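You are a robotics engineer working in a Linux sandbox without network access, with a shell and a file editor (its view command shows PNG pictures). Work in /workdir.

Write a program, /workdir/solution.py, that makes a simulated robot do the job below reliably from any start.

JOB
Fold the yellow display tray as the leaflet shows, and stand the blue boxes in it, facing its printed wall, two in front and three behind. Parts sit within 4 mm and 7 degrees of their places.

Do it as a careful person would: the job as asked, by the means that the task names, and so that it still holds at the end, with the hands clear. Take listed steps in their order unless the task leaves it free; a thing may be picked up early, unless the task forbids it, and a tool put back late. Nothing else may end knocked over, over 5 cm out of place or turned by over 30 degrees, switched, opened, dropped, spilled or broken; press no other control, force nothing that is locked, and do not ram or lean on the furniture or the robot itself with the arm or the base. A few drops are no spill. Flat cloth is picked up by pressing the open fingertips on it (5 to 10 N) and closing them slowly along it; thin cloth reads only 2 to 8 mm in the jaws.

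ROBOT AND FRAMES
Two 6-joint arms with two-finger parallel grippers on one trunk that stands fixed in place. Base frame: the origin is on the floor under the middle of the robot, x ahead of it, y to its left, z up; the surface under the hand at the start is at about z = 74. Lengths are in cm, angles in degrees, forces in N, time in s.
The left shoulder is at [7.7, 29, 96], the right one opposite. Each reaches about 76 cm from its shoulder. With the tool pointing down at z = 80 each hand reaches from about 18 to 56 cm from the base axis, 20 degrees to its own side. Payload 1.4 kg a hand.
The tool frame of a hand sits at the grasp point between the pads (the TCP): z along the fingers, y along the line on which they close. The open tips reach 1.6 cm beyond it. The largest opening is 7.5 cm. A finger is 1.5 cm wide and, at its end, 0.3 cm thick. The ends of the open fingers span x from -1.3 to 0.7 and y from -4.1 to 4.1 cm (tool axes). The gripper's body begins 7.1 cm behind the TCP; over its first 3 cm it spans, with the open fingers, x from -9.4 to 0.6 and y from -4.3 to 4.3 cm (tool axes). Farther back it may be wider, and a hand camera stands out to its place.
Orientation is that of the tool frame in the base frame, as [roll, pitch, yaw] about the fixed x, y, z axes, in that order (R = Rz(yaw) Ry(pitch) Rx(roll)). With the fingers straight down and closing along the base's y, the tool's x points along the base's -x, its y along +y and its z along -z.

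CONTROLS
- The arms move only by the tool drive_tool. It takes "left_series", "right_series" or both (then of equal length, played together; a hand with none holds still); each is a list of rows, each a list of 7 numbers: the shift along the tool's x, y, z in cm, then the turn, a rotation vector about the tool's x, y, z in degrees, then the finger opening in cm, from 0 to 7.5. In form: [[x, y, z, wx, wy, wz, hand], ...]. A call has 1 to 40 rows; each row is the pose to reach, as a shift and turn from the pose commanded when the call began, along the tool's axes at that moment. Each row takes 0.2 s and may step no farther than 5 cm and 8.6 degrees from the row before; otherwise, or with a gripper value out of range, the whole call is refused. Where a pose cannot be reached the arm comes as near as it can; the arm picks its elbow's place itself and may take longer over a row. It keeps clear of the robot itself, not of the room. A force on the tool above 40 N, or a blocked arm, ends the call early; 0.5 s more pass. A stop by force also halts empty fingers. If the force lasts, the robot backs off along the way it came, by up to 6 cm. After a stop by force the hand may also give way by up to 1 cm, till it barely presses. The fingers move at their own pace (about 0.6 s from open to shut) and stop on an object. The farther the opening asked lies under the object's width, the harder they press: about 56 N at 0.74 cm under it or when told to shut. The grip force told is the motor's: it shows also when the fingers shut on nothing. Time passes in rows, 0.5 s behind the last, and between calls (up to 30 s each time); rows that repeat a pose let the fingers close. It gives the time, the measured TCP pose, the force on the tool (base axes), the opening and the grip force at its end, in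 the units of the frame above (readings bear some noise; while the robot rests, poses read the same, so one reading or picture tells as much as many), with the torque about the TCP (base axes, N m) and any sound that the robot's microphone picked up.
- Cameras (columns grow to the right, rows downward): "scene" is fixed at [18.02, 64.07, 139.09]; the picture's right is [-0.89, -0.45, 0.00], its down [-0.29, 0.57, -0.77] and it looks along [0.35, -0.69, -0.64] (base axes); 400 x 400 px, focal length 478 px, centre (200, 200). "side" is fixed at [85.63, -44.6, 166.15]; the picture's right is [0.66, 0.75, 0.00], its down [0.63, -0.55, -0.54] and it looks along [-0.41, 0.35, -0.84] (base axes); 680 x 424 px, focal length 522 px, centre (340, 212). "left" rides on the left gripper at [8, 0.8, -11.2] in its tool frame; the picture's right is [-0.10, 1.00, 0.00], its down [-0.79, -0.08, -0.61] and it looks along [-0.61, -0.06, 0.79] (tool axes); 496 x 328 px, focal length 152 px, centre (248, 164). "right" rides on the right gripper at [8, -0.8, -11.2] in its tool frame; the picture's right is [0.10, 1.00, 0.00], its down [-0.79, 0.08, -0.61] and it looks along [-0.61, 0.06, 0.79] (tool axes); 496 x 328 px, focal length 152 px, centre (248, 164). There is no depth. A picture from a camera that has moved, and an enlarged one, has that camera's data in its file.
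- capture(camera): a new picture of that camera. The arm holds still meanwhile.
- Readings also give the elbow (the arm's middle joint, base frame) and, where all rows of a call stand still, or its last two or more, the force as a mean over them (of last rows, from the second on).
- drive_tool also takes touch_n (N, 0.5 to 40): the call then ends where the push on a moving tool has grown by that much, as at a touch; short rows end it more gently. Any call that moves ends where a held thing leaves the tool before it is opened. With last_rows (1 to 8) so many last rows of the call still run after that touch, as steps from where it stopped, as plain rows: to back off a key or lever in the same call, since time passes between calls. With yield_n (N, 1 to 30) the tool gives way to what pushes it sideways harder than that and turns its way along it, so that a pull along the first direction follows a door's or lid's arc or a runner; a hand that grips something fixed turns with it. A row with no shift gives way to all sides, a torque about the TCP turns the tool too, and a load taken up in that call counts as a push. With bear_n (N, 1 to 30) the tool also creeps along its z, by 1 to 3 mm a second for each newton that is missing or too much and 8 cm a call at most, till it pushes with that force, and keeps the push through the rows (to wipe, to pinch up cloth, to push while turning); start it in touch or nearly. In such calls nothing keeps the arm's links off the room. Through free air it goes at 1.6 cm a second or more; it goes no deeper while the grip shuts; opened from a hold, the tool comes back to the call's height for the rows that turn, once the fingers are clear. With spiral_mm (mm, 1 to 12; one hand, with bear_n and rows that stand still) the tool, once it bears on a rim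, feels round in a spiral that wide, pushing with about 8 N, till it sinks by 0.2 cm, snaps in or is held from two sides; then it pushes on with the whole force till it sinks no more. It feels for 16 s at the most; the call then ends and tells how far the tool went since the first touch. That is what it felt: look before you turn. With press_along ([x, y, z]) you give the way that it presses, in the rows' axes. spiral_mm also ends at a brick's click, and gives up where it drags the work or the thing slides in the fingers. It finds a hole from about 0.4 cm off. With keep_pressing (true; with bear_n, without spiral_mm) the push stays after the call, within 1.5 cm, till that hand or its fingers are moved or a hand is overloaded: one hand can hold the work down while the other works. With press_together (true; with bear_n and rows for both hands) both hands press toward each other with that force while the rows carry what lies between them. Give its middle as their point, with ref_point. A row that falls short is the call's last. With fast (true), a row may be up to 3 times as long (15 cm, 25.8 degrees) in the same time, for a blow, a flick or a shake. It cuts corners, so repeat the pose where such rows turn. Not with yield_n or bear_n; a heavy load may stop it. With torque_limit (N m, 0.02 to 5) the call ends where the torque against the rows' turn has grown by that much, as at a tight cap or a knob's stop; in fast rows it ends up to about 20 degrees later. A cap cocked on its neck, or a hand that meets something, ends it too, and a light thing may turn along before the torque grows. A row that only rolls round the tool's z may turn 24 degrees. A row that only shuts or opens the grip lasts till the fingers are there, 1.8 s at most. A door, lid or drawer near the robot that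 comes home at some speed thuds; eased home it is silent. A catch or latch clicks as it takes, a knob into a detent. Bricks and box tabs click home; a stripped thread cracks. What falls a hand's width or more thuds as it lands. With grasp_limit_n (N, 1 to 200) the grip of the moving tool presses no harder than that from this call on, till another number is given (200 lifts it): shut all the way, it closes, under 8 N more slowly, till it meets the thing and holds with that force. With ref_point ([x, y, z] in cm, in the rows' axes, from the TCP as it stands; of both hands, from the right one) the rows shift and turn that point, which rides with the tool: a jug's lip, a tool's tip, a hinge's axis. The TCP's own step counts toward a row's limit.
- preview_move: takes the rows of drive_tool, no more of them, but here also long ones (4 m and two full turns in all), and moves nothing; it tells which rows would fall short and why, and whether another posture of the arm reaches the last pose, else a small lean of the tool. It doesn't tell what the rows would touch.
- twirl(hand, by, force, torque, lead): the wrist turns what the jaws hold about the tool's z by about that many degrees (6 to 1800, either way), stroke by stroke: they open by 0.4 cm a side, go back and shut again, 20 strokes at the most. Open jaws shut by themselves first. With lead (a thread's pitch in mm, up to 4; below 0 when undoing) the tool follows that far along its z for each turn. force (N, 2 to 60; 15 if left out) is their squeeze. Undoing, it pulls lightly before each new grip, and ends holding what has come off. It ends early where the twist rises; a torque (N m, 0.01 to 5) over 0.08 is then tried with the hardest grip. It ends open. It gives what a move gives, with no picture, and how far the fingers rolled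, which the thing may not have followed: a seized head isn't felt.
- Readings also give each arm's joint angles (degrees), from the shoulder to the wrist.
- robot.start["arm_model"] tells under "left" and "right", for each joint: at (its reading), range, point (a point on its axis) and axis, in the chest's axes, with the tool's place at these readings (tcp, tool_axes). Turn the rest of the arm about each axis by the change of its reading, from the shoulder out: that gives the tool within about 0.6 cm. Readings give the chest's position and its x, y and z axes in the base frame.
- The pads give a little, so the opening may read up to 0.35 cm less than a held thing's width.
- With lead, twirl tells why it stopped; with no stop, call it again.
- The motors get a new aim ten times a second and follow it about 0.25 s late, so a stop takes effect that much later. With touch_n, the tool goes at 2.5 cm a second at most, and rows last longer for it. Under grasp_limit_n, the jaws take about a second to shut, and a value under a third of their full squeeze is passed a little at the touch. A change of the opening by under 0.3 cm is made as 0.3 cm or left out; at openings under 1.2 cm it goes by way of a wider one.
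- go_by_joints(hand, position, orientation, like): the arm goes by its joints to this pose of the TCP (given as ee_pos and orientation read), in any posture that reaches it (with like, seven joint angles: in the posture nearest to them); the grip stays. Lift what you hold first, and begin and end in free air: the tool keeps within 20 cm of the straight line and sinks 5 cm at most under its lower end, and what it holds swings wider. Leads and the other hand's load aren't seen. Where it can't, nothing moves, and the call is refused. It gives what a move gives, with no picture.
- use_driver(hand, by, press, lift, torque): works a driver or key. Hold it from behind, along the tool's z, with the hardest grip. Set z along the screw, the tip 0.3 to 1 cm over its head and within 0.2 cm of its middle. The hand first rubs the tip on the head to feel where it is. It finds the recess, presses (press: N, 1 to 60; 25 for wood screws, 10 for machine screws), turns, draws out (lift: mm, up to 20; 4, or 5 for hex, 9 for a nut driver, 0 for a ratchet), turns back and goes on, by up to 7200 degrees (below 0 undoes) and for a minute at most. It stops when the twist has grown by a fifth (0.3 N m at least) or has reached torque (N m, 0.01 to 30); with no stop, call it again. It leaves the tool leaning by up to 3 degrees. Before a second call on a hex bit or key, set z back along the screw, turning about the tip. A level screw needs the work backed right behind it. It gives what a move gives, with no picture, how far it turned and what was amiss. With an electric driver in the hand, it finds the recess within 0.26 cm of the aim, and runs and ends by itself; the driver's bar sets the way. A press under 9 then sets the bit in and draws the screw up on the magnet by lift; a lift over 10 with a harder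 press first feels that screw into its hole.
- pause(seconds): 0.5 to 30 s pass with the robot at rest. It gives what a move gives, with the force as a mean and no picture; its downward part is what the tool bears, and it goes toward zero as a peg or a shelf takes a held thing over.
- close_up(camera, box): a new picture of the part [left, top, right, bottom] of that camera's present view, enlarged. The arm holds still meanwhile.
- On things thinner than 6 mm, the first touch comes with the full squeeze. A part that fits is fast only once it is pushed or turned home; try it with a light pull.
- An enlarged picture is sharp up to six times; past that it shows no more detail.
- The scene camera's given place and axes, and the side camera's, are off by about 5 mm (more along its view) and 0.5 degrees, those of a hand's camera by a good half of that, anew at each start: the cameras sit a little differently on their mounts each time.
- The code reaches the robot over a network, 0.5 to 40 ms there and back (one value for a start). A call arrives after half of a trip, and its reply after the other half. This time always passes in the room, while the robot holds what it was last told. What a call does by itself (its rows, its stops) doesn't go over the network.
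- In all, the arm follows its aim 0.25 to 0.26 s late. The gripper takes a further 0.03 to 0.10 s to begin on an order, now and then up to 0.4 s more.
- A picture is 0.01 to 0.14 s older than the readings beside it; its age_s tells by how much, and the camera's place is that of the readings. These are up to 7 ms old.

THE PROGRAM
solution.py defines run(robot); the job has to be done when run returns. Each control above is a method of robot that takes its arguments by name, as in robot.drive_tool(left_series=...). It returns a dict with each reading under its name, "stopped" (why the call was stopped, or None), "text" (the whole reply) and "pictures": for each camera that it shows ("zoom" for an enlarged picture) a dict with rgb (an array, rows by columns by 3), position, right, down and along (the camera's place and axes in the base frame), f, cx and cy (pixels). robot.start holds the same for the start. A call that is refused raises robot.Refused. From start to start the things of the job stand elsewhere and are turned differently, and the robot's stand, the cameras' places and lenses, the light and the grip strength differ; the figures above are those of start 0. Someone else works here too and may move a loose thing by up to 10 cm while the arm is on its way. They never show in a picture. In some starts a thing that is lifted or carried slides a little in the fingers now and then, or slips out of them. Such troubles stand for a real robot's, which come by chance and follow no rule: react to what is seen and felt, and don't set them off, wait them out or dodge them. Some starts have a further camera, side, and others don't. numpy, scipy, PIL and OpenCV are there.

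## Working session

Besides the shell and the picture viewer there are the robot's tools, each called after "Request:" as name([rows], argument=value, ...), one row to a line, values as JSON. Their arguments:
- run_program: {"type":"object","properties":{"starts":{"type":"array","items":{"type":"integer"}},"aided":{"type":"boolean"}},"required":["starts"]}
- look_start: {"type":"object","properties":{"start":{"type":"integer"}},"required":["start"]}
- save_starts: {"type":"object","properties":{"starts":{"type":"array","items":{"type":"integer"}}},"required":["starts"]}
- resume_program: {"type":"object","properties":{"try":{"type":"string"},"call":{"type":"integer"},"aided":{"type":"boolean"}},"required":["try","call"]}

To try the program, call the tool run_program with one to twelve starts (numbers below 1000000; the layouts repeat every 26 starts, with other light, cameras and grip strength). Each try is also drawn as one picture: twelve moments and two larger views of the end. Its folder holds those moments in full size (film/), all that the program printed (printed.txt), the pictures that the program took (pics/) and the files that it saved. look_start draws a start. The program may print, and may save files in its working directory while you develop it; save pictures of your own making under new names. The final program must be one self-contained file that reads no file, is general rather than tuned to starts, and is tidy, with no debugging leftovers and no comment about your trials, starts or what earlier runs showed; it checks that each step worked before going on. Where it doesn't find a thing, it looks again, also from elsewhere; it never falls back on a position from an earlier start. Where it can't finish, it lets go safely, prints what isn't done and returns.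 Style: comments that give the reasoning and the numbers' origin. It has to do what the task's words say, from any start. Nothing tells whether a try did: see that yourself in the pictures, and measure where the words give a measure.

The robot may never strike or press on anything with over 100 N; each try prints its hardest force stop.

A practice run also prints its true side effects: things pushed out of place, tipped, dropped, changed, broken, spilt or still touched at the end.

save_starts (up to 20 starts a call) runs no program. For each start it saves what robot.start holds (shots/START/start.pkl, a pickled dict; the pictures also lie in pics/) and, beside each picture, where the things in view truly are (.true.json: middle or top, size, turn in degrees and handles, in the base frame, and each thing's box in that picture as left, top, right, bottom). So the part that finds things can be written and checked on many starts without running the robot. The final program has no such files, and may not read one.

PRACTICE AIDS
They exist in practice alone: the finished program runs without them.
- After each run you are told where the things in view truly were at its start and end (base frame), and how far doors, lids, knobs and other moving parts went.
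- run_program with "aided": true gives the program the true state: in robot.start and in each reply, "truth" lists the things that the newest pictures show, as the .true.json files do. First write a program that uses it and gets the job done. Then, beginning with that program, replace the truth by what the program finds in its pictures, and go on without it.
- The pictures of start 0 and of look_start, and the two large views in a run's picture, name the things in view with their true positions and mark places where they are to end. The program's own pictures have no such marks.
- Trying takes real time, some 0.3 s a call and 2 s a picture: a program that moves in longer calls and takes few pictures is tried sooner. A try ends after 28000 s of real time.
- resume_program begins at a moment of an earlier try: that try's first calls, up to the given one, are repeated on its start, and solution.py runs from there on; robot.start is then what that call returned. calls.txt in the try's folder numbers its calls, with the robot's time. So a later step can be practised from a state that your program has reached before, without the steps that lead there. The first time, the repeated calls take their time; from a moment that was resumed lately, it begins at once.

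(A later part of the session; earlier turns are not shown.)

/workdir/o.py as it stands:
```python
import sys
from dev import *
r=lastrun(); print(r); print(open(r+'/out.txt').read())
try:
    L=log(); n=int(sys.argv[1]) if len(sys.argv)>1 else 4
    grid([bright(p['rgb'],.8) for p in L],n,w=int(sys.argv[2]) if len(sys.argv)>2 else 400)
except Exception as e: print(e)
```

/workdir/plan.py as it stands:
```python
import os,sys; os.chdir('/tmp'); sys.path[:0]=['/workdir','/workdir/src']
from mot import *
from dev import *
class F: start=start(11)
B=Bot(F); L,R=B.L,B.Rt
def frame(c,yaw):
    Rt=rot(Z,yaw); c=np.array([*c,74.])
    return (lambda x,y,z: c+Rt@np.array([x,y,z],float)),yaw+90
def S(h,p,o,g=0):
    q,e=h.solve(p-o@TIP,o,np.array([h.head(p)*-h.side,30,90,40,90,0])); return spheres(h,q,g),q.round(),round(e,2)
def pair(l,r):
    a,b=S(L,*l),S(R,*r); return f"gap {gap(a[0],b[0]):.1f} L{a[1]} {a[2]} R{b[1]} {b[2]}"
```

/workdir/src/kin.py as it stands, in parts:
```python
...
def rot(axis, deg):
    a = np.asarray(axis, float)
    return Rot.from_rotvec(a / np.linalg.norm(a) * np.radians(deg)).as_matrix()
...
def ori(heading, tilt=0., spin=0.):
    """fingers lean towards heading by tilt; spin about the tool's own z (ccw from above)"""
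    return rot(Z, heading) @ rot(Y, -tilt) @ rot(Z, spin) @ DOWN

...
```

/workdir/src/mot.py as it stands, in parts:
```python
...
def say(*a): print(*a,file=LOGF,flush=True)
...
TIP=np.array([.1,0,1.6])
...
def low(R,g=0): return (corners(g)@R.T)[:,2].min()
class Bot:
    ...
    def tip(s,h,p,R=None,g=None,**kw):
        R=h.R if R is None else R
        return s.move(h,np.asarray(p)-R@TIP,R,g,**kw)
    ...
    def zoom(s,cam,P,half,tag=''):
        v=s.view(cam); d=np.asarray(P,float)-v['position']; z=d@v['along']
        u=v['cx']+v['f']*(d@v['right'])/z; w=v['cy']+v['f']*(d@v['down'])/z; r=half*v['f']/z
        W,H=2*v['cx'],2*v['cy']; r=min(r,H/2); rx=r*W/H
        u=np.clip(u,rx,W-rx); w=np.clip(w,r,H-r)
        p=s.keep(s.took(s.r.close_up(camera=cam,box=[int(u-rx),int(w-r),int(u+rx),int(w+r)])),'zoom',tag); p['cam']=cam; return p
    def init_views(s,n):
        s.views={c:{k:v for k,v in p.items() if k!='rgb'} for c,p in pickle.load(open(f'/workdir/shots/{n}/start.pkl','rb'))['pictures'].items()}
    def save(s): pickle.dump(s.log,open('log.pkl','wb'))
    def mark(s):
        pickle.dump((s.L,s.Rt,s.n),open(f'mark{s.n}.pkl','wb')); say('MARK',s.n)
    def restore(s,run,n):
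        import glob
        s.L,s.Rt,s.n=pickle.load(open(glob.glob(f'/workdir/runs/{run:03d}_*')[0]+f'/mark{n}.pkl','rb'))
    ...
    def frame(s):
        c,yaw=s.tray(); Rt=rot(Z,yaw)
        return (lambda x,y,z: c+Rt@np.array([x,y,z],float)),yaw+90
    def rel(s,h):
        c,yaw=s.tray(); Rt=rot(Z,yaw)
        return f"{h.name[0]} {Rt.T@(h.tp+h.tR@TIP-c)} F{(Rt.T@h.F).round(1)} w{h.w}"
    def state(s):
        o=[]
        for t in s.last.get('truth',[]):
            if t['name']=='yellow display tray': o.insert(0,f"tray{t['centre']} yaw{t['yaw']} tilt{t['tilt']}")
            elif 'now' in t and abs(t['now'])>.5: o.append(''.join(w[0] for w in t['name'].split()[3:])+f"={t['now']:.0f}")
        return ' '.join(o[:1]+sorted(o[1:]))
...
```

View /workdir/pics/m.png

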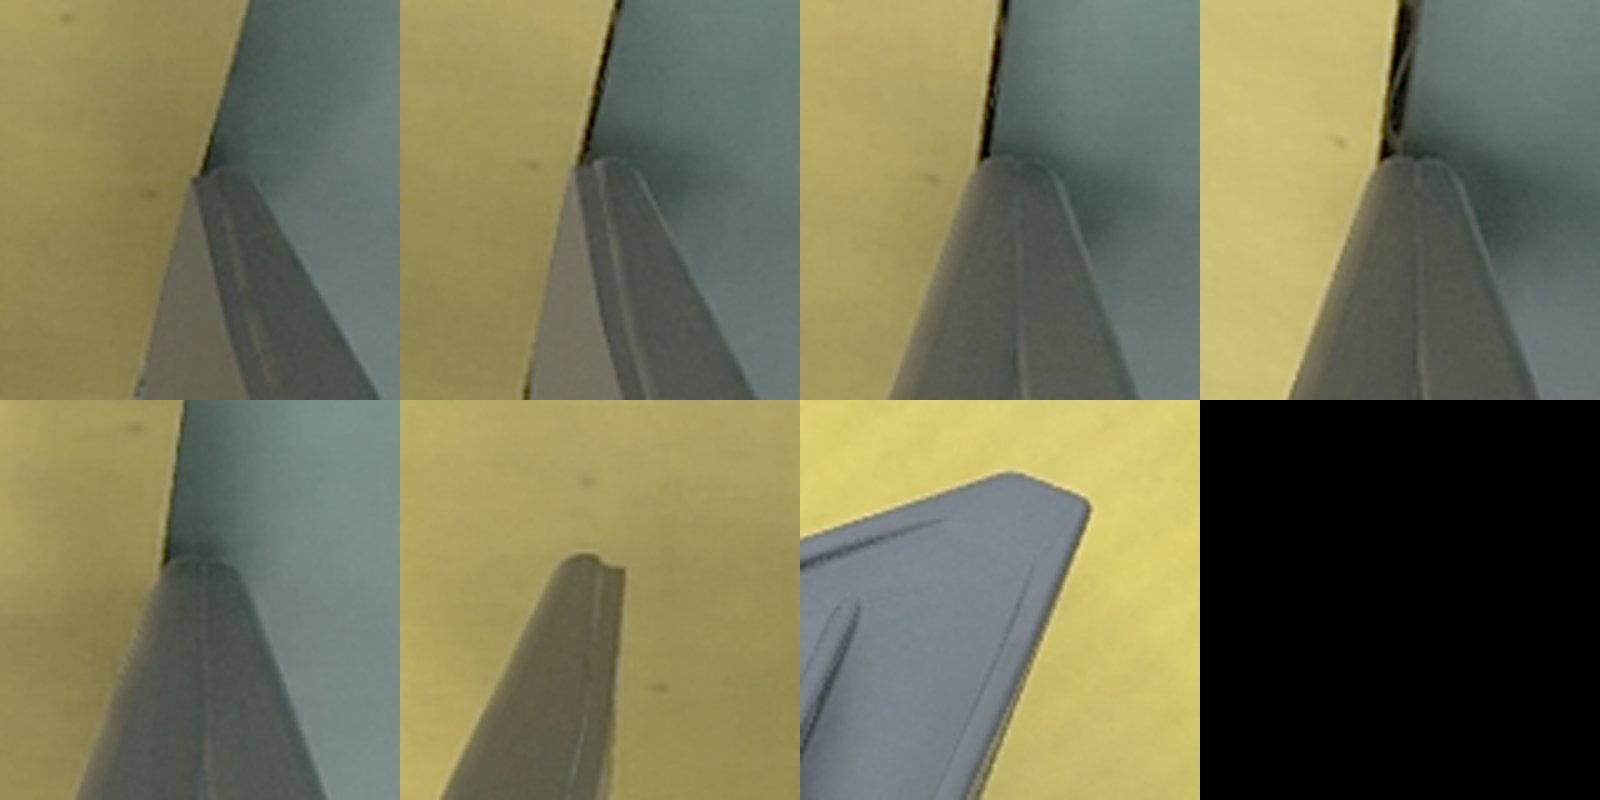

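```bash
cd /workdir; cat > solution.py <<'E'
import sys; sys.path.insert(0,'/workdir/src')
from mot import *
def run(robot):
    B=Bot(robot); B.init_views(11); B.restore(13,27); L,R=B.L,B.Rt
    T,a=B.frame(); V=lambda x,y,z:T(x,y,z)-T(0,0,0)
    x=6
    fw=lambda:[t['now'] for t in B.last['truth'] if 'front wall' in t['name']][0]
    for lean,g,f,tilt in((5,0,4,5),(5,0,9,5),(7,4,4,5),(7,4,9,5)):
        T,a=B.frame();ax=rot(Z,a)@Y
        say('== lean',lean,g,f,B.state())
        o=rot(ax,-lean)@ori(a+90,tilt); z0=(o@TIP)[2]-low(o)
        sh=o[:,1]*g/2*np.sign(o[:,1]@V(0,1,0)); e=.0 if g==0 else -.3
        B.tip(R,T(x,-13.,3)+sh,o,g);B.tip(R,T(x,-12.8,z0)+sh,step=.7)
        B.tip(R,T(x,-12.27-e,z0)+sh,step=.3,F=V(0,3,-2))
        B.tip(R,T(x,-12.27-e,z0)+sh,step=.3,F=V(0,f,-1)); say(B.rel(R),fw())
        best=0
        for ang in(.5,1,2,3,4,5,6,7,8,9,10,12,14,16,18,20,23,26,30):
            t=np.radians(ang); r=5.37
            B.tip(R,T(x,-6.9-r*np.cos(t)-e,z0+r*np.sin(t))+sh,F=V(0,f*np.cos(t)+np.sin(t),np.cos(t)-f*np.sin(t)))
            say(ang,B.rel(R),fw()); best=max(best,fw())
            if (R.tp-R.p)@V(0,1,0)>1: break
        if fw()>10: break
    B.zoom('right',R.mp,6)
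    B.mark()
    B.save()
E
```

```text
(no output)
```

Request:
resume_program(try="013_start11", call=27, aided=true)

```text
start 11: the program crashed; ended at 78 s after 47 calls; force stops 0; side effects: offer tray is still touched; offer tray front is still touched; picture: runs/016_start11/film.png
truly, at the start (base frame, cm): yellow display tray middle [47.2, -6.9, 74.1], turned -91.0 degrees; cistern block box middle [40.4, 20.1, 78.1], turned -107.0 degrees; cistern block box middle [49.7, 25.2, 78.1], turned -81.0 degrees; cistern block box middle [28.3, -24.8, 78.1], turned -69.0 degrees; cistern block box middle [41.0, -40.0, 78.1], turned -106.0 degrees; cistern block box middle [57.0, -37.3, 78.1], turned -111.0 degrees; yellow display tray left front ear middle [38.1, 7.4, 74.1], turned to 0.0 degrees (shut 90.0, open 0.0); yellow display tray left outer wall middle [47.6, 7.1, 74.1], turned to 0.0 degrees (shut 90.0, open 0.0); yellow display tray left wall top middle [47.6, 10.1, 74.1], turned to 0.0 degrees (shut 90.0, open 0.0); yellow display tray front wall middle [37.7, -6.7, 74.1], turned to 0.0 degrees (shut 90.0, open 0.0); yellow display tray left inner wall middle [47.7, 13.0, 74.1], turned to 0.0 degrees (shut 90.0, open 0.0); yellow display tray left back ear middle [57.0, 6.9, 74.1], turned to 0.0 degrees (shut 90.0, open 0.0); yellow display tray back wall middle [56.8, -7.1, 74.1], turned to 0.0 degrees (shut 90.0, open 0.0); yellow display tray right front ear middle [37.5, -20.8, 74.1], turned to 0.0 degrees (shut 90.0, open 0.0); yellow display tray right outer wall middle [46.9, -20.9, 74.1], turned to 0.0 degrees (shut 90.0, open 0.0); yellow display tray right wall top middle [46.8, -23.9, 74.1], turned to 0.0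 degrees (shut 90.0, open 0.0)
truly, at the end (base frame, cm): yellow display tray middle [43.8, -3.0, 74.1], turned -99.0 degrees; cistern block box middle [39.4, 20.9, 78.1], turned -112.0 degrees; cistern block box middle [49.7, 25.2, 78.1], turned -81.0 degrees; cistern block box middle [28.3, -24.8, 78.1], turned -69.0 degrees; cistern block box middle [41.0, -40.0, 78.1], turned -106.0 degrees; cistern block box middle [57.0, -37.3, 78.1], turned -111.0 degrees; yellow display tray front wall middle [34.3, -1.5, 74.2], turned to 0.3 degrees (shut 90.0, open 0.0); yellow display tray right front ear middle [32.2, -15.5, 74.2], turned to 0.0 degrees (shut 90.0, open 0.0); yellow display tray left outer wall middle [46.0, 10.8, 74.2], turned to 0.1 degrees (shut 90.0, open 0.0); yellow display tray back wall middle [53.2, -4.5, 74.2], turned to 0.0 degrees (shut 90.0, open 0.0); yellow display tray left back ear middle [55.3, 9.4, 74.2], turned to 0.0 degrees (shut 90.0, open 0.0); yellow display tray left wall top middle [46.4, 13.7, 74.2], turned to 0.1 degrees (shut 90.0, open 0.0); yellow display tray right outer wall middle [41.6, -16.9, 74.2], turned to 0.0 degrees (shut 90.0, open 0.0); yellow display tray left front ear middle [36.7, 12.3, 74.2], turned to 0.0 degrees (shut 90.0, open 0.0); yellow display tray right wall top middle [41.1, -19.8, 74.2], turned to 0.0 degrees (shut 90.0, open 0.0); yellow display tray left inner wall middle [46.9, 16.6, 74.2], turned to 0.1 degrees (shut 90.0, open 0.0)
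truly, parts that move: yellow display tray left front ear turns from 90 (shut) to 0 (open) degrees: 0 at the start, 0 to 0 on the way, 0 at the end; yellow display tray left outer wall turns from 90 (shut) to 0 (open) degrees: 0 at the start, 0 to 0.1 on the way, 0.1 at the end; yellow display tray left wall top turns from 90 (shut) to 0 (open) degrees: 0 at the start, 0 to 0.1 on the way, 0.1 at the end; yellow display tray front wall turns from 90 (shut) to 0 (open) degrees: 0 at the start, 0 to 7.4 on the way, 0.3 at the end; yellow display tray left inner wall turns from 90 (shut) to 0 (open) degrees: 0 at the start, 0 to 0.1 on the way, 0.1 at the end; yellow display tray left back ear turns from 90 (shut) to 0 (open) degrees: 0 at the start, 0 to 0 on the way, 0 at the end; yellow display tray back wall turns from 90 (shut) to 0 (open) degrees: 0 at the start, 0 to 0 on the way, 0 at the end; yellow display tray right front ear turns from 90 (shut) to 0 (open) degrees: 0 at the start, 0 to 0 on the way, 0 at the end
Traceback (most recent call last):
  File "solution.py", line 15, in run
    B.tip(R,T(x,-12.27-e,z0)+sh,step=.3,F=V(0,f,-1)); say(B.rel(R),fw())
    ~~~~~^^^^^^^^^^^^^^^^^^^^^^^^^^^^^^^^^^^^^^^^^^^
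  File "/workdir/src/mot.py", line 88, in tip
    return s.move(h,np.asarray(p)-R@TIP,R,g,**kw)
           ~~~~~~^^^^^^^^^^^^^^^^^^^^^^^^^^^^^^^^
  File "/workdir/src/mot.py", line 85, in move
    return s.drive({h:line((h.p,h.R,h.g,h.push),b,step)+[b]*hold},**kw)
           ~~~~~~~^^^^^^^^^^^^^^^^^^^^^^^^^^^^^^^^^^^^^^^^^^^^^^^^^^^^^
  File "/workdir/src/mot.py", line 78, in drive
    s.save(); raise RuntimeError('short')
              ^^^^^^^^^^^^^^^^^^^^^^^^^^^
RuntimeError: short
```

```bash
cd /workdir; python3 o.py
```

```text
/workdir/runs/016_start11
== lean 5 0 4 tray[43.4, -3.0, 74.1] yaw-100.0 tilt0
r [  6.07 -12.1    0.08] F[ 2.8 -6.   2.1] w0.0 0.0
0.5 r [  6.02 -12.06   0.24] F[-1.3 -2.9 -1.5] w0.0 1.3
1 r [  6.02 -12.05   0.24] F[-1.5 -4.1 -2.2] w0.0 1.3
2 r [  6.   -12.06   0.36] F[-2.6 -2.8 -2.6] w0.0 2.3
3 r [  6.   -12.06   0.41] F[-2.6 -2.5 -3. ] w0.0 2.9
4 r [  6.   -12.05   0.41] F[-1.7 -3.  -2.6] w0.0 2.9
5 r [  6.   -12.05   0.42] F[-1.  -3.8 -3.6] w0.0 2.9
6 r [  5.71 -10.46   1.17] F[-0.9 -0.7 -2.3] w0.0 1.2
== lean 5 0 9 tray[43.4, -3.0, 74.1] yaw-100.0 tilt0 fw=1
r [  6.02 -11.89   0.09] F[ 2.4 -8.6  2. ] w0.0 -0.0
0.5 r [  5.82 -11.89   0.27] F[-0.9 -8.5 -1.7] w0.0 1.1
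1 r [  5.82 -11.89   0.27] F[-0.3 -7.5 -2.5] w0.0 1.2
2 r [  5.83 -11.89   0.27] F[-0.7 -7.9 -2.5] w0.0 1.2
3 r [  5.82 -11.88   0.28] F[ 0.4 -8.1 -3.4] w0.0 1.3
4 r [  5.87 -11.9    0.38] F[-0.9 -6.4 -2.8] w0.0 2.2
5 r [  5.85 -11.87   0.45] F[ 0.5 -7.3 -3.3] w0.0 2.8
6 r [  5.87 -11.85   0.54] F[-1.2 -5.8 -3.2] w0.0 3.8
7 r [  5.87 -11.85   0.53] F[-1.2 -6.6 -3.3] w0.0 3.8
8 r [  5.87 -11.85   0.53] F[-1.4 -6.5 -3.3] w0.0 3.8
9 r [ 4.74 -8.2   2.12] F[ 0.5 -2.1 -2.3] w0.0 1.0
== lean 7 4 4 tray[43.8, -3.0, 74.1] yaw-99.0 tilt0 fw=1
r [ 6.09 -9.85  0.35] F[ 4.5 -7.4  2.1] w4.03 1.0
0.5 r [ 6.08 -9.82  0.37] F[ 1.9 -6.6 -0.8] w4.03 1.0
1 r [ 6.07 -9.82  0.4 ] F[ 1.3 -6.  -2.7] w4.03 1.3
2 r [ 6.06 -9.81  0.42] F[ 0.5 -3.6 -3.8] w4.03 1.3
3 r [ 6.02 -9.83  0.45] F[ 1.4 -4.6 -2.5] w4.03 1.5
4 r [ 6.01 -9.82  0.49] F[-2.3 -4.  -3.7] w4.03 1.8
5 r [ 6.02 -9.84  0.6 ] F[-0.7 -3.2 -3.7] w4.03 3.1
6 r [ 6.01 -9.83  0.68] F[ 0.  -2.7 -3.7] w4.03 3.9
7 r [ 6.02 -9.82  0.67] F[-1.2 -3.5 -4.3] w4.03 3.9
8 r [ 6.02 -9.82  0.7 ] F[-0.4 -3.9 -3.9] w4.03 4.3
9 r [ 6.03 -9.8   0.71] F[ 0.1 -4.6 -2.8] w4.03 4.4
10 r [ 6.02 -9.79  0.79] F[-0.9 -3.6 -4.4] w4.03 5.3
12 r [ 6.04 -9.8   0.89] F[ 0.3 -4.5 -3.4] w4.03 6.4
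14 r [ 6.05 -9.81  1.07] F[ 2.5 -5.9 -3. ] w4.03 7.4
16 r [ 5.34 -7.68  2.62] F[-0.3 -0.9 -0.8] w4.0 0.4
== lean 7 4 9 tray[43.8, -3.0, 74.1] yaw-99.0 tilt0
TXT right hand out of reach, approached as far as the arm can: row 3 (row 3: the arm would meet the other arm; short by 0.9 cm and 2.0 degrees)

max() iterable argument is empty
```

```bash
cd /workdir; ls; cat solution.py; wc -l src/*.py dev.py o.py plan.py fitcal.py
```

```text
dev.py
fitcal.py
ls.py
o.py
pics
plan.py
rect.py
runs
shots
solution.py
src
start0
import sys; sys.path.insert(0,'/workdir/src')
from mot import *
def run(robot):
    B=Bot(robot); B.init_views(11); B.restore(13,27); L,R=B.L,B.Rt
    T,a=B.frame(); V=lambda x,y,z:T(x,y,z)-T(0,0,0)
    x=6
    fw=lambda:[t['now'] for t in B.last['truth'] if 'front wall' in t['name']][0]
    for lean,g,f,tilt in((5,0,4,5),(5,0,9,5),(7,4,4,5),(7,4,9,5)):
        T,a=B.frame();ax=rot(Z,a)@Y
        say('== lean',lean,g,f,B.state())
        o=rot(ax,-lean)@ori(a+90,tilt); z0=(o@TIP)[2]-low(o)
        sh=o[:,1]*g/2*np.sign(o[:,1]@V(0,1,0)); e=.0 if g==0 else -.3
        B.tip(R,T(x,-13.,3)+sh,o,g);B.tip(R,T(x,-12.8,z0)+sh,step=.7)
        B.tip(R,T(x,-12.27-e,z0)+sh,step=.3,F=V(0,3,-2))
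        B.tip(R,T(x,-12.27-e,z0)+sh,step=.3,F=V(0,f,-1)); say(B.rel(R),fw())
        best=0
        for ang in(.5,1,2,3,4,5,6,7,8,9,10,12,14,16,18,20,23,26,30):
            t=np.radians(ang); r=5.37
            B.tip(R,T(x,-6.9-r*np.cos(t)-e,z0+r*np.sin(t))+sh,F=V(0,f*np.cos(t)+np.sin(t),np.cos(t)-f*np.sin(t)))
            say(ang,B.rel(R),fw()); best=max(best,fw())
            if (R.tp-R.p)@V(0,1,0)>1: break
        if fw()>10: break
    B.zoom('right',R.mp,6)
    B.mark()
    B.save()
   44 src/kin.py
  147 src/mot.py
   54 src/vis.py
   29 dev.py
    7 o.py
   12 plan.py
   29 fitcal.py
  322 total
```

```bash
cd /workdir; cat src/kin.py src/mot.py src/vis.py
```

```text
import numpy as np
from scipy.spatial.transform import Rotation as Rot

def rot(axis, deg):
    a = np.asarray(axis, float)
    return Rot.from_rotvec(a / np.linalg.norm(a) * np.radians(deg)).as_matrix()
def rpy(R): return [float(v) for v in Rot.from_matrix(R).as_euler('xyz', degrees=True)]
def from_rpy(a): return Rot.from_euler('xyz', a, degrees=True).as_matrix()
def rotvec(R): return Rot.from_matrix(R).as_rotvec(degrees=True)
X, Y, Z = np.eye(3)
DOWN = np.diag([-1., 1., -1.])
def ori(heading, tilt=0., spin=0.):
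    """fingers lean towards heading by tilt; spin about the tool's own z (ccw from above)"""
    return rot(Z, heading) @ rot(Y, -tilt) @ rot(Z, spin) @ DOWN

class Chain:
    J = [0, 1, 3, 4, 5, 6]
    def __init__(s, m, chest):
        s.q0 = np.array(m['at'])[s.J]
        s.lim = np.array(m['range'])[s.J]
        s.pt = np.array(m['point'])[s.J] + chest
        s.ax = np.array(m['axis'])[s.J]
        s.ax /= np.linalg.norm(s.ax, axis=1)[:, None]
        s.tcp = np.array(m['tcp']) + chest
        s.R = Rot.from_matrix(np.array(m['tool_axes']).T).as_matrix()
    def fk(s, q, full=False):
        R, t = np.eye(3), np.zeros(3)
        pts, axs = [], []
        Rs = Rot.from_rotvec(s.ax * np.radians(q - s.q0)[:, None]).as_matrix()
        for i in range(6):
            pts.append(R @ s.pt[i] + t); axs.append(R @ s.ax[i])
            t = t + R @ (s.pt[i] - Rs[i] @ s.pt[i]); R = R @ Rs[i]
        p = R @ s.tcp + t
        return (p, R @ s.R, np.array(pts), np.array(axs)) if full else (p, R @ s.R)
    def ik(s, p, R, q=None, n=60):
        q = np.array(s.q0 if q is None else q, float)
        for _ in range(n):
            p1, R1, pts, axs = s.fk(q, True)
            e = np.r_[p - p1, 20 * np.radians(rotvec(R @ R1.T))]
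            if np.linalg.norm(e) < 0.01: break
            Jm = np.vstack([np.cross(axs, p1 - pts).T, 20 * axs.T])
            d = np.degrees(np.linalg.solve(Jm.T @ Jm + 2.0 * np.eye(6), Jm.T @ e))
            q = np.clip(q + d * min(1, 20 / np.abs(d).max()), s.lim[:, 0], s.lim[:, 1])
        return q, np.linalg.norm(e)
import pickle
from kin import *
np.set_printoptions(precision=2,suppress=True,linewidth=170)
LOGF=open('out.txt','w')
def say(*a): print(*a,file=LOGF,flush=True)
def rv(w): return Rot.from_rotvec(w,degrees=True).as_matrix()
class Hand:
    def __init__(s, name, st):
        s.name = name; s.side=1 if name=='left' else -1
        s.chain = Chain(st['arm_model'][name], np.array(st['chest position']))
        s.off=np.zeros(6); s.shift=np.zeros(3); s.lean=np.eye(3)
        s.band=np.array([.2,.7,.6,.5,.35,.35]); s.dirn=np.zeros(6)
        s.base = s.chain.pt[0]
        s.read(st); s.p,s.R=s.tp,s.tR; s.cp,s.cR=s.mp,s.mR; s.qd=s.q.copy()
        s.g = min(7.5,max(0,st[name+'_grip_width']))
    C=np.array([47.,-7,74]); K=np.array([80,80,80,10,10,10.]); push=np.zeros(3)
    def flex(s,q,F):
        p,R,pts,axs=s.chain.fk(q+s.off,True)
        return np.degrees(np.cross(axs,(p+R@TIP-pts)/100)@F/s.K)
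    def true(s,q):
        p,R=s.chain.fk(q+s.off); return s.C+s.lean@(p-s.C)+s.shift,s.lean@R
    def solve(s,p,R,q):
        q,e=s.chain.ik(s.C+s.lean.T@(np.asarray(p)-s.shift-s.C),s.lean.T@R,q+s.off); return q-s.off,e
    def read(s, r):
        n = s.name
        if n+'_ee_pos' not in r: return
        s.mp = np.array(r[n+'_ee_pos']); s.mR = from_rpy(r[n+'_orientation'])
        s.F = np.array(r[n+'_wrist_force']); s.w = r[n+'_grip_width']; s.gf=r[n+'_grip_force']
        s.q = np.array(r[n+'_joint angles'])[Chain.J]
        s.tp,s.tR=s.true(s.q); s.tp=s.tp+s.mp-s.chain.fk(s.q)[0]
    def head(s,p): return np.degrees(np.arctan2(p[1]-s.base[1],p[0]-s.base[0]))
    def info(s):
        return f"{s.name[0]} tip{s.tp+s.tR@TIP} d{s.tp-s.p} F{s.F} w{s.w}"
TIP=np.array([.1,0,1.6])
def line(a, b, step=2., turn=6.):
    (p0,R0,g0,f0),(p1,R1,g1,f1)=a,b
    w=rotvec(R1@R0.T)
    n=max(1,int(np.ceil(max(np.linalg.norm(np.asarray(p1)-p0)/step,np.linalg.norm(w)/turn,np.linalg.norm(f1-f0)/2))))
    return [(p0+(np.asarray(p1)-p0)*k/n, rv(w*k/n)@R0, g1,f0+(f1-f0)*k/n) for k in range(1,n+1)]
def corners(g): return np.array([[x,y*(g/2+t),1.6] for x in(-.5,.7) for y in(1,-1) for t in(0,.3)])
def low(R,g=0): return (corners(g)@R.T)[:,2].min()
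class Bot:
    def __init__(s, robot):
        s.r = robot; s.log=[]; s.n=0
        s.L = Hand('left', robot.start); s.Rt = Hand('right', robot.start)
        s.last=robot.start
    def took(s, r):
        s.last=r; s.n+=1
        s.L.read(r); s.Rt.read(r)
        if r.get('stopped'): say('STOP', r['stopped'])
        for l in r['text'].split('\n'):
            if not l.startswith(('time','left_','right_','chest','taken')) and 'of its own' not in l and 'joints allow' not in l: say('TXT',l)
        return r
    def jump(s, h, p, R):
        q,e=h.solve(np.array(p,float),R,h.q)
        if e>.1: say('IK short',e)
        cp,cR=h.chain.fk(q)
        r=s.took(s.r.go_by_joints(hand=h.name, position=[float(v) for v in cp], orientation=rpy(cR)))
        h.p=np.array(p,float); h.R=R; h.cp,h.cR=cp,cR; h.qd=q; h.dirn=np.zeros(6)
        return r
    def drive(s, paths, ff=1., **kw):
        n=max(len(v) for v in paths.values()); C={}
        for h,v in paths.items():
            C[h]=[]; worst=0
            for p,R,g,F in v+[v[-1]]*(n-len(v)):
                q,e=h.solve(p,R,h.qd); worst=max(worst,e)
                h.dirn=np.clip(h.dirn+(q-h.qd)/.1,-1,1); h.qd=q; h.push=F
                C[h].append((*h.chain.fk(q+ff*h.band*h.dirn+h.flex(q,F)),g))
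            if worst>.1: say('IK short',h.name,worst)
            h.p,h.R,h.g=np.array(v[-1][0],float),v[-1][1],v[-1][2]
        for i in range(0,n,40):
            a={}
            for h,v in C.items():
                a[h.name+'_series']=[[float(x) for x in (*(h.cR.T@(p-h.cp)),*rotvec(h.cR.T@R),g)] for p,R,g in v[i:i+40]]
            r=s.took(s.r.drive_tool(**a,**kw))
            for h,v in C.items(): h.cp,h.cR,_=v[i:i+40][-1]
            if r.get('stopped') or 'out of reach' in r['text']:
                s.save(); raise RuntimeError('short')
        return r
    def preview(s,h,p,R):
        q,e=h.solve(np.asarray(p)-R@TIP,R,h.qd); p,R=h.chain.fk(q)
        return q.round(),round(e,2),s.r.preview_move(**{h.name+'_series':[[float(x) for x in (*(h.cR.T@(p-h.cp)),*rotvec(h.cR.T@R),h.g)]]})['text']
    def move(s,h,p=None,R=None,g=None,step=2.,hold=0,F=(0,0,0),**kw):
        b=(h.p if p is None else np.array(p,float),h.R if R is None else R,h.g if g is None else g,np.array(F,float))
        return s.drive({h:line((h.p,h.R,h.g,h.push),b,step)+[b]*hold},**kw)
    def tip(s,h,p,R=None,g=None,**kw):
        R=h.R if R is None else R
        return s.move(h,np.asarray(p)-R@TIP,R,g,**kw)
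    def keep(s,r,key,tag):
        p=dict(r['pictures'][key]); p['tag']=tag; p['truth']=r.get('truth'); p['n']=s.n
        for h in (s.L,s.Rt): p[h.name+'_hand']=dict(p=h.p.copy(),R=h.R,mp=h.mp,mR=h.mR,q=h.q,F=h.F,w=h.w,tp=h.tp,tR=h.tR,dirn=h.dirn.copy())
        s.log.append(p); return p
    def shot(s,cam,tag=''):
        p=s.keep(s.took(s.r.capture(camera=cam)),cam,tag); p['cam']=cam; return p
    def view(s,cam):
        if cam in('scene','side'): return s.views[cam]
        h=s.L if cam=='left' else s.Rt; k=h.side
        return dict(position=h.mp+h.mR@[8,.8*k,-11.2],right=h.mR@[-.1*k,.995,0],down=h.mR@[-.79,-.08*k,-.61],along=h.mR@[-.61,-.06*k,.79],f=152.3,cx=248,cy=164)
    def zoom(s,cam,P,half,tag=''):
        v=s.view(cam); d=np.asarray(P,float)-v['position']; z=d@v['along']
        u=v['cx']+v['f']*(d@v['right'])/z; w=v['cy']+v['f']*(d@v['down'])/z; r=half*v['f']/z
        W,H=2*v['cx'],2*v['cy']; r=min(r,H/2); rx=r*W/H
        u=np.clip(u,rx,W-rx); w=np.clip(w,r,H-r)
        p=s.keep(s.took(s.r.close_up(camera=cam,box=[int(u-rx),int(w-r),int(u+rx),int(w+r)])),'zoom',tag); p['cam']=cam; return p
    def init_views(s,n):
        s.views={c:{k:v for k,v in p.items() if k!='rgb'} for c,p in pickle.load(open(f'/workdir/shots/{n}/start.pkl','rb'))['pictures'].items()}
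    def save(s): pickle.dump(s.log,open('log.pkl','wb'))
    def mark(s):
        pickle.dump((s.L,s.Rt,s.n),open(f'mark{s.n}.pkl','wb')); say('MARK',s.n)
    def restore(s,run,n):
        import glob
        s.L,s.Rt,s.n=pickle.load(open(glob.glob(f'/workdir/runs/{run:03d}_*')[0]+f'/mark{n}.pkl','rb'))
    def tray(s):
        t=[t for t in s.last['truth'] if t['name']=='yellow display tray'][0]
        return np.array([*t['centre'][:2],74.]),t['yaw']
    def frame(s):
        c,yaw=s.tray(); Rt=rot(Z,yaw)
        return (lambda x,y,z: c+Rt@np.array([x,y,z],float)),yaw+90
    def rel(s,h):
        c,yaw=s.tray(); Rt=rot(Z,yaw)
        return f"{h.name[0]} {Rt.T@(h.tp+h.tR@TIP-c)} F{(Rt.T@h.F).round(1)} w{h.w}"
    def state(s):
        o=[]
        for t in s.last.get('truth',[]):
            if t['name']=='yellow display tray': o.insert(0,f"tray{t['centre']} yaw{t['yaw']} tilt{t['tilt']}")
            elif 'now' in t and abs(t['now'])>.5: o.append(''.join(w[0] for w in t['name'].split()[3:])+f"={t['now']:.0f}")
        return ' '.join(o[:1]+sorted(o[1:]))
def cal11(B):
    B.L.off=np.array([.69,.55,.19,-2.47,2.85,-.23]); B.L.shift=np.array([-.48,-.12,.32]); B.L.lean=rv([.61,-.69,0])
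    B.Rt.off=np.array([.06,.13,-.36,-2.94,.9,-3.87]); B.Rt.shift=np.array([-1.22,.27,.2]); B.Rt.lean=rv([.03,-.11,0])
def _tool_spheres():
    S=[]
    for x in(-7.9,-5.5,-3.2,-.9):
        for y in(-2.9,0,2.9): S.append((x,y,-8.6,1.9))
    S+=[(-4.3,0,z,3.2) for z in(-12,-14.5,-17)]+[(-8.3,0,-11.3,2.2)]
    S+=[(x,0,-12.3,1.) for x in(0,2,4,6)]+[(8.3,0,-11.7,2.)]
    return np.array(S)
TS=_tool_spheres()
def spheres(h,q,g=0,true=True):
    p,R,pts,axs=h.chain.fk(q+(h.off if true else 0),True)
    F=[(x,s*(g/2+r*.5),z,r) for s in(1,-1) for x,z,r in((.1,1.1,.5),(-.2,0,.7),(-.5,-1.5,1),(-.6,-3.3,1.2),(-2.2,-3.6,1),(-.9,-5.5,1.5),(-3.5,-5.7,1.5),(-6,-6.6,1.2))]
    T=np.vstack([F,TS]); S=[np.c_[T[:,:3]@R.T+p,T[:,3]]]
    S.append([[*(pts[4]+np.sign(axs[4]@(pts[4]-pts[3]))*axs[4]*1.5),3.7],[*(pts[3]+pts[4])/2,3.5]])
    S.append([[*(pts[3]+(pts[2]-pts[3])*t),4.2] for t in np.linspace(0,1,8)])
    S.append([[*(pts[1]+(pts[2]-pts[1])*t),4.8] for t in np.linspace(.3,1,5)])
    return np.vstack(S)
def gap(A,B): return (np.linalg.norm(A[:,None,:3]-B[None,:,:3],axis=2)-A[:,None,3]-B[None,:,3]).min()
import cv2
from kin import *
from scipy.ndimage import map_coordinates
from scipy.optimize import least_squares
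Q=[(0,12.27),(11.0,12.27),(11.15,12.05),(15.0,11.8),(17.55,10.45),(17.55,7.75),(17.1,7.25),(16.65,7.2),(16.65,6.7),(22.5,6.25),(22.5,5.05),(22.73,4.85),(22.73,2.45),(22.5,2.25),(22.5,0)]
def sample(a,b,step,inset=.25):
    a,b=np.array(a,float),np.array(b,float); l=np.linalg.norm(b-a)
    if l<2*inset+.2: return []
    n=max(1,int(round((l-2*inset)/step)))
    return [(a+(b-a)*(inset+(l-2*inset)*(k+.5)/n)/l,(b-a)/l) for k in range(n)]
def blank_edges(step=.6):
    P,N=[],[]
    for sx in(1,-1):
        for sy in(1,-1):
            for a,b in zip(Q,Q[1:]):
                for p,t in sample(a,b,step):
                    P.append([p[0]*sx,p[1]*sy,.25]); N.append([-t[1]*sx,t[0]*sy,0])
    return np.array(P),np.array(N)
def axes(p):
    return Rot.from_matrix(np.stack([p['right'],p['down'],p['along']],1)).as_matrix()
def pix(p,C): return np.stack([p['cx']+p['f']*C[...,0]/C[...,2],p['cy']+p['f']*C[...,1]/C[...,2]],-1)
def yellowness(rgb):
    c=cv2.GaussianBlur(rgb.astype(np.float32),(0,0),.6)
    return c,(c[...,0]-c[...,2])/(c.sum(-1)+15)
def fit_cam(p,c,yaw,P=None,N=None):
    """true camera pose, given the blank's pose"""
    if P is None: P,N=blank_edges()
    Rt=rot(Z,yaw); P=P@Rt.T+c; N=N@Rt.T; T=np.cross(Z,N)
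    col,yl=yellowness(p['rgb']); lin=col[...,0]-col[...,2]
    R0,t0=axes(p),p['position']; x=np.zeros(6); k=p['f']/152
    def cam(x,P): return (P-t0-x[:3])@(Rot.from_rotvec(x[3:],degrees=True).as_matrix()@R0)
    H,W=yl.shape
    for rad in(30,24,16,10,6,4,3,3):
        rad=rad*k if rad>4 else rad*max(1,k/2)
        C=cam(x,P); u=pix(p,C); t=pix(p,cam(x,P+.01*T))-u; n=np.stack([t[:,1],-t[:,0]],1); n/=np.linalg.norm(n,axis=1)[:,None]
        n*=np.sign(((pix(p,cam(x,P+.01*N))-u)*n).sum(1))[:,None]
        s=np.arange(-rad-3,rad+3.01,.5); q=u[:,None]+s[None,:,None]*n[:,None]-.5
        ins=(q[...,0]>0)&(q[...,0]<W-1)&(q[...,1]>0)&(q[...,1]<H-1)
        v=map_coordinates(yl,[q[...,1],q[...,0]],order=1); w=map_coordinates(lin,[q[...,1],q[...,0]],order=1)
        g=map_coordinates(col[...,1],[q[...,1],q[...,0]],order=1)
        good=(v[:,:-10]>.25)&(v[:,10:]<.15)&ins[:,:-10]&ins[:,10:]&(g[:,10:]>.4*g[:,:-10])
        mid=(w[:,:-10]+w[:,10:])/2
        sc=np.where(good,(w[:,4:-6]-w[:,6:-4]),0)*(1-.5*np.abs(s[5:-5])/rad)
        j=sc.argmax(1); i=np.arange(len(j)); ok=(sc[i,j]>0)&(C[:,2]>1)
        d=s[j+5]+(w[i,j+5]-mid[i,j])/np.maximum(w[i,j+4]-w[i,j+6],1e-3)
        tgt=(u+d[:,None]*n)[ok]
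        f=lambda x: np.r_[((pix(p,cam(x,P[ok]))-tgt)*n[ok]).sum(1),x[:3]*.3*rad/3,x[3:]*.05]
        r=least_squares(f,x,loss='soft_l1',f_scale=max(.4,rad/8)); x=r.x
    res=r.fun[:-6]
    return t0+x[:3],Rot.from_rotvec(x[3:],degrees=True).as_matrix()@R0,ok,res
def true_tool(p,c,yaw):
    t,R,ok,res=fit_cam(p,c,yaw); h=p[p['cam']+'_hand']
    D=R@axes(p).T
    return t+D@(h['mp']-p['position']),D@h['mR'],ok.sum(),np.median(np.abs(res))
```

```bash
cd /workdir; cat dev.py o.py plan.py fitcal.py
```

```text
import numpy as np,cv2,pickle,json,glob
from PIL import Image
def proj(p,P):
    d=np.asarray(P,float)-p['position']
    z=d@p['along']
    return np.stack([p['cx']+p['f']*(d@p['right'])/z,p['cy']+p['f']*(d@p['down'])/z],-1)
def ortho(p,c,yaw,w,h,S,z):
    u,v=np.meshgrid((np.arange(int(w*S))+.5)/S-w/2,h/2-(np.arange(int(h*S))+.5)/S)
    a=np.radians(yaw)
    P=np.stack([c[0]+u*np.cos(a)-v*np.sin(a),c[1]+u*np.sin(a)+v*np.cos(a),u*0+z],-1)
    q=(proj(p,P)-.5).astype(np.float32)
    return cv2.remap(p['rgb'],q[...,0],q[...,1],cv2.INTER_CUBIC)
def start(s): return pickle.load(open(f'/workdir/shots/{s}/start.pkl','rb'))
def truth(s):
    T={}
    for f in glob.glob(f'/workdir/shots/{s}/pics/*.true.json'):
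        for t in json.load(open(f))['things']: T[(t['name'],tuple(t['centre']))]=t
    return list(T.values())
def grid(ims,n,name='/workdir/pics/m.png',w=None):
    if w: ims=[cv2.resize(i,(w,int(i.shape[0]*w/i.shape[1])),interpolation=cv2.INTER_AREA if w<i.shape[1] else cv2.INTER_CUBIC) for i in ims]
    H=max(i.shape[0] for i in ims);W=max(i.shape[1] for i in ims)
    o=np.zeros((H*((len(ims)+n-1)//n),W*n,3),np.uint8)
    for k,i in enumerate(ims): o[k//n*H:k//n*H+i.shape[0],k%n*W:k%n*W+i.shape[1]]=i[...,:3]
    Image.fromarray(o).save(name)
import os
def lastrun(k=-1): return '/workdir/runs/'+sorted(os.listdir('/workdir/runs'),key=lambda n:int(n.split('_')[0]))[k]
def run(n): return glob.glob(f'/workdir/runs/{n:03d}_*')[0]
def log(n=None): return pickle.load(open((lastrun() if n is None else run(n))+'/log.pkl','rb'))
def bright(i,g=.6): return (255*(i/255.)**g).astype(np.uint8)
import sys
from dev import *
r=lastrun(); print(r); print(open(r+'/out.txt').read())
try:
    L=log(); n=int(sys.argv[1]) if len(sys.argv)>1 else 4
    grid([bright(p['rgb'],.8) for p in L],n,w=int(sys.argv[2]) if len(sys.argv)>2 else 400)
except Exception as e: print(e)
import os,sys; os.chdir('/tmp'); sys.path[:0]=['/workdir','/workdir/src']
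from mot import *
from dev import *
class F: start=start(11)
B=Bot(F); L,R=B.L,B.Rt
def frame(c,yaw):
    Rt=rot(Z,yaw); c=np.array([*c,74.])
    return (lambda x,y,z: c+Rt@np.array([x,y,z],float)),yaw+90
def S(h,p,o,g=0):
    q,e=h.solve(p-o@TIP,o,np.array([h.head(p)*-h.side,30,90,40,90,0])); return spheres(h,q,g),q.round(),round(e,2)
def pair(l,r):
    a,b=S(L,*l),S(R,*r); return f"gap {gap(a[0],b[0]):.1f} L{a[1]} {a[2]} R{b[1]} {b[2]}"
import sys; sys.path.insert(0,'src')
from vis import *
from dev import *
np.set_printoptions(precision=2,suppress=True,linewidth=170)
st=start(11)
def rv(w): return Rot.from_rotvec(w,degrees=True).as_matrix()
for hn in('left','right'):
    ch=Chain(st['arm_model'][hn],st['chest position'])
    D=[]
    for p in log(7):
        if p['tag']=='cal' and p['cam']==hn:
            tp,tR,n,e=true_tool(p,np.array([47.25,-6.9,74]),-91.4); D.append((p[hn+'_hand'],tp,tR))
    def model(x,h,mode):
        p0,R0=ch.fk(h['q']); p,R=ch.fk(h['q']+x[:6])
        if mode>=1: p=p0
        if mode==2: p=ch.fk(h['q']+x[18:24])[0]
        p=p+h['mp']-p0
        p=p+R@x[6:9]; R=R@rv(x[9:12])
        c=np.array([47,-7,74]);B=rv(x[15:18])
        return c+B@(p-c)+x[12:15],B@R
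    for mode,sb in((0,.05),(0,3),(1,.05),(1,1),(2,.05)):
        sig=np.r_[[5]*6,[.3 if mode else 2]*3,[.3]*3,[sb]*3,[sb]*2,.3,[1]*6]
        def f(x):
            o=[]
            for h,tp,tR in D:
                p,R=model(x,h,mode); o+=[(p-tp)/.05,rotvec(R@tR.T)/.15]
            return np.r_[np.concatenate(o),x/sig]
        r=least_squares(f,np.zeros(24)); e=r.fun[:-24].reshape(-1,6)
        print(hn,mode,sb,'rms',np.sqrt((e**2).mean(0))*([.05]*3+[.15]*3),'\n   ',r.x)
```

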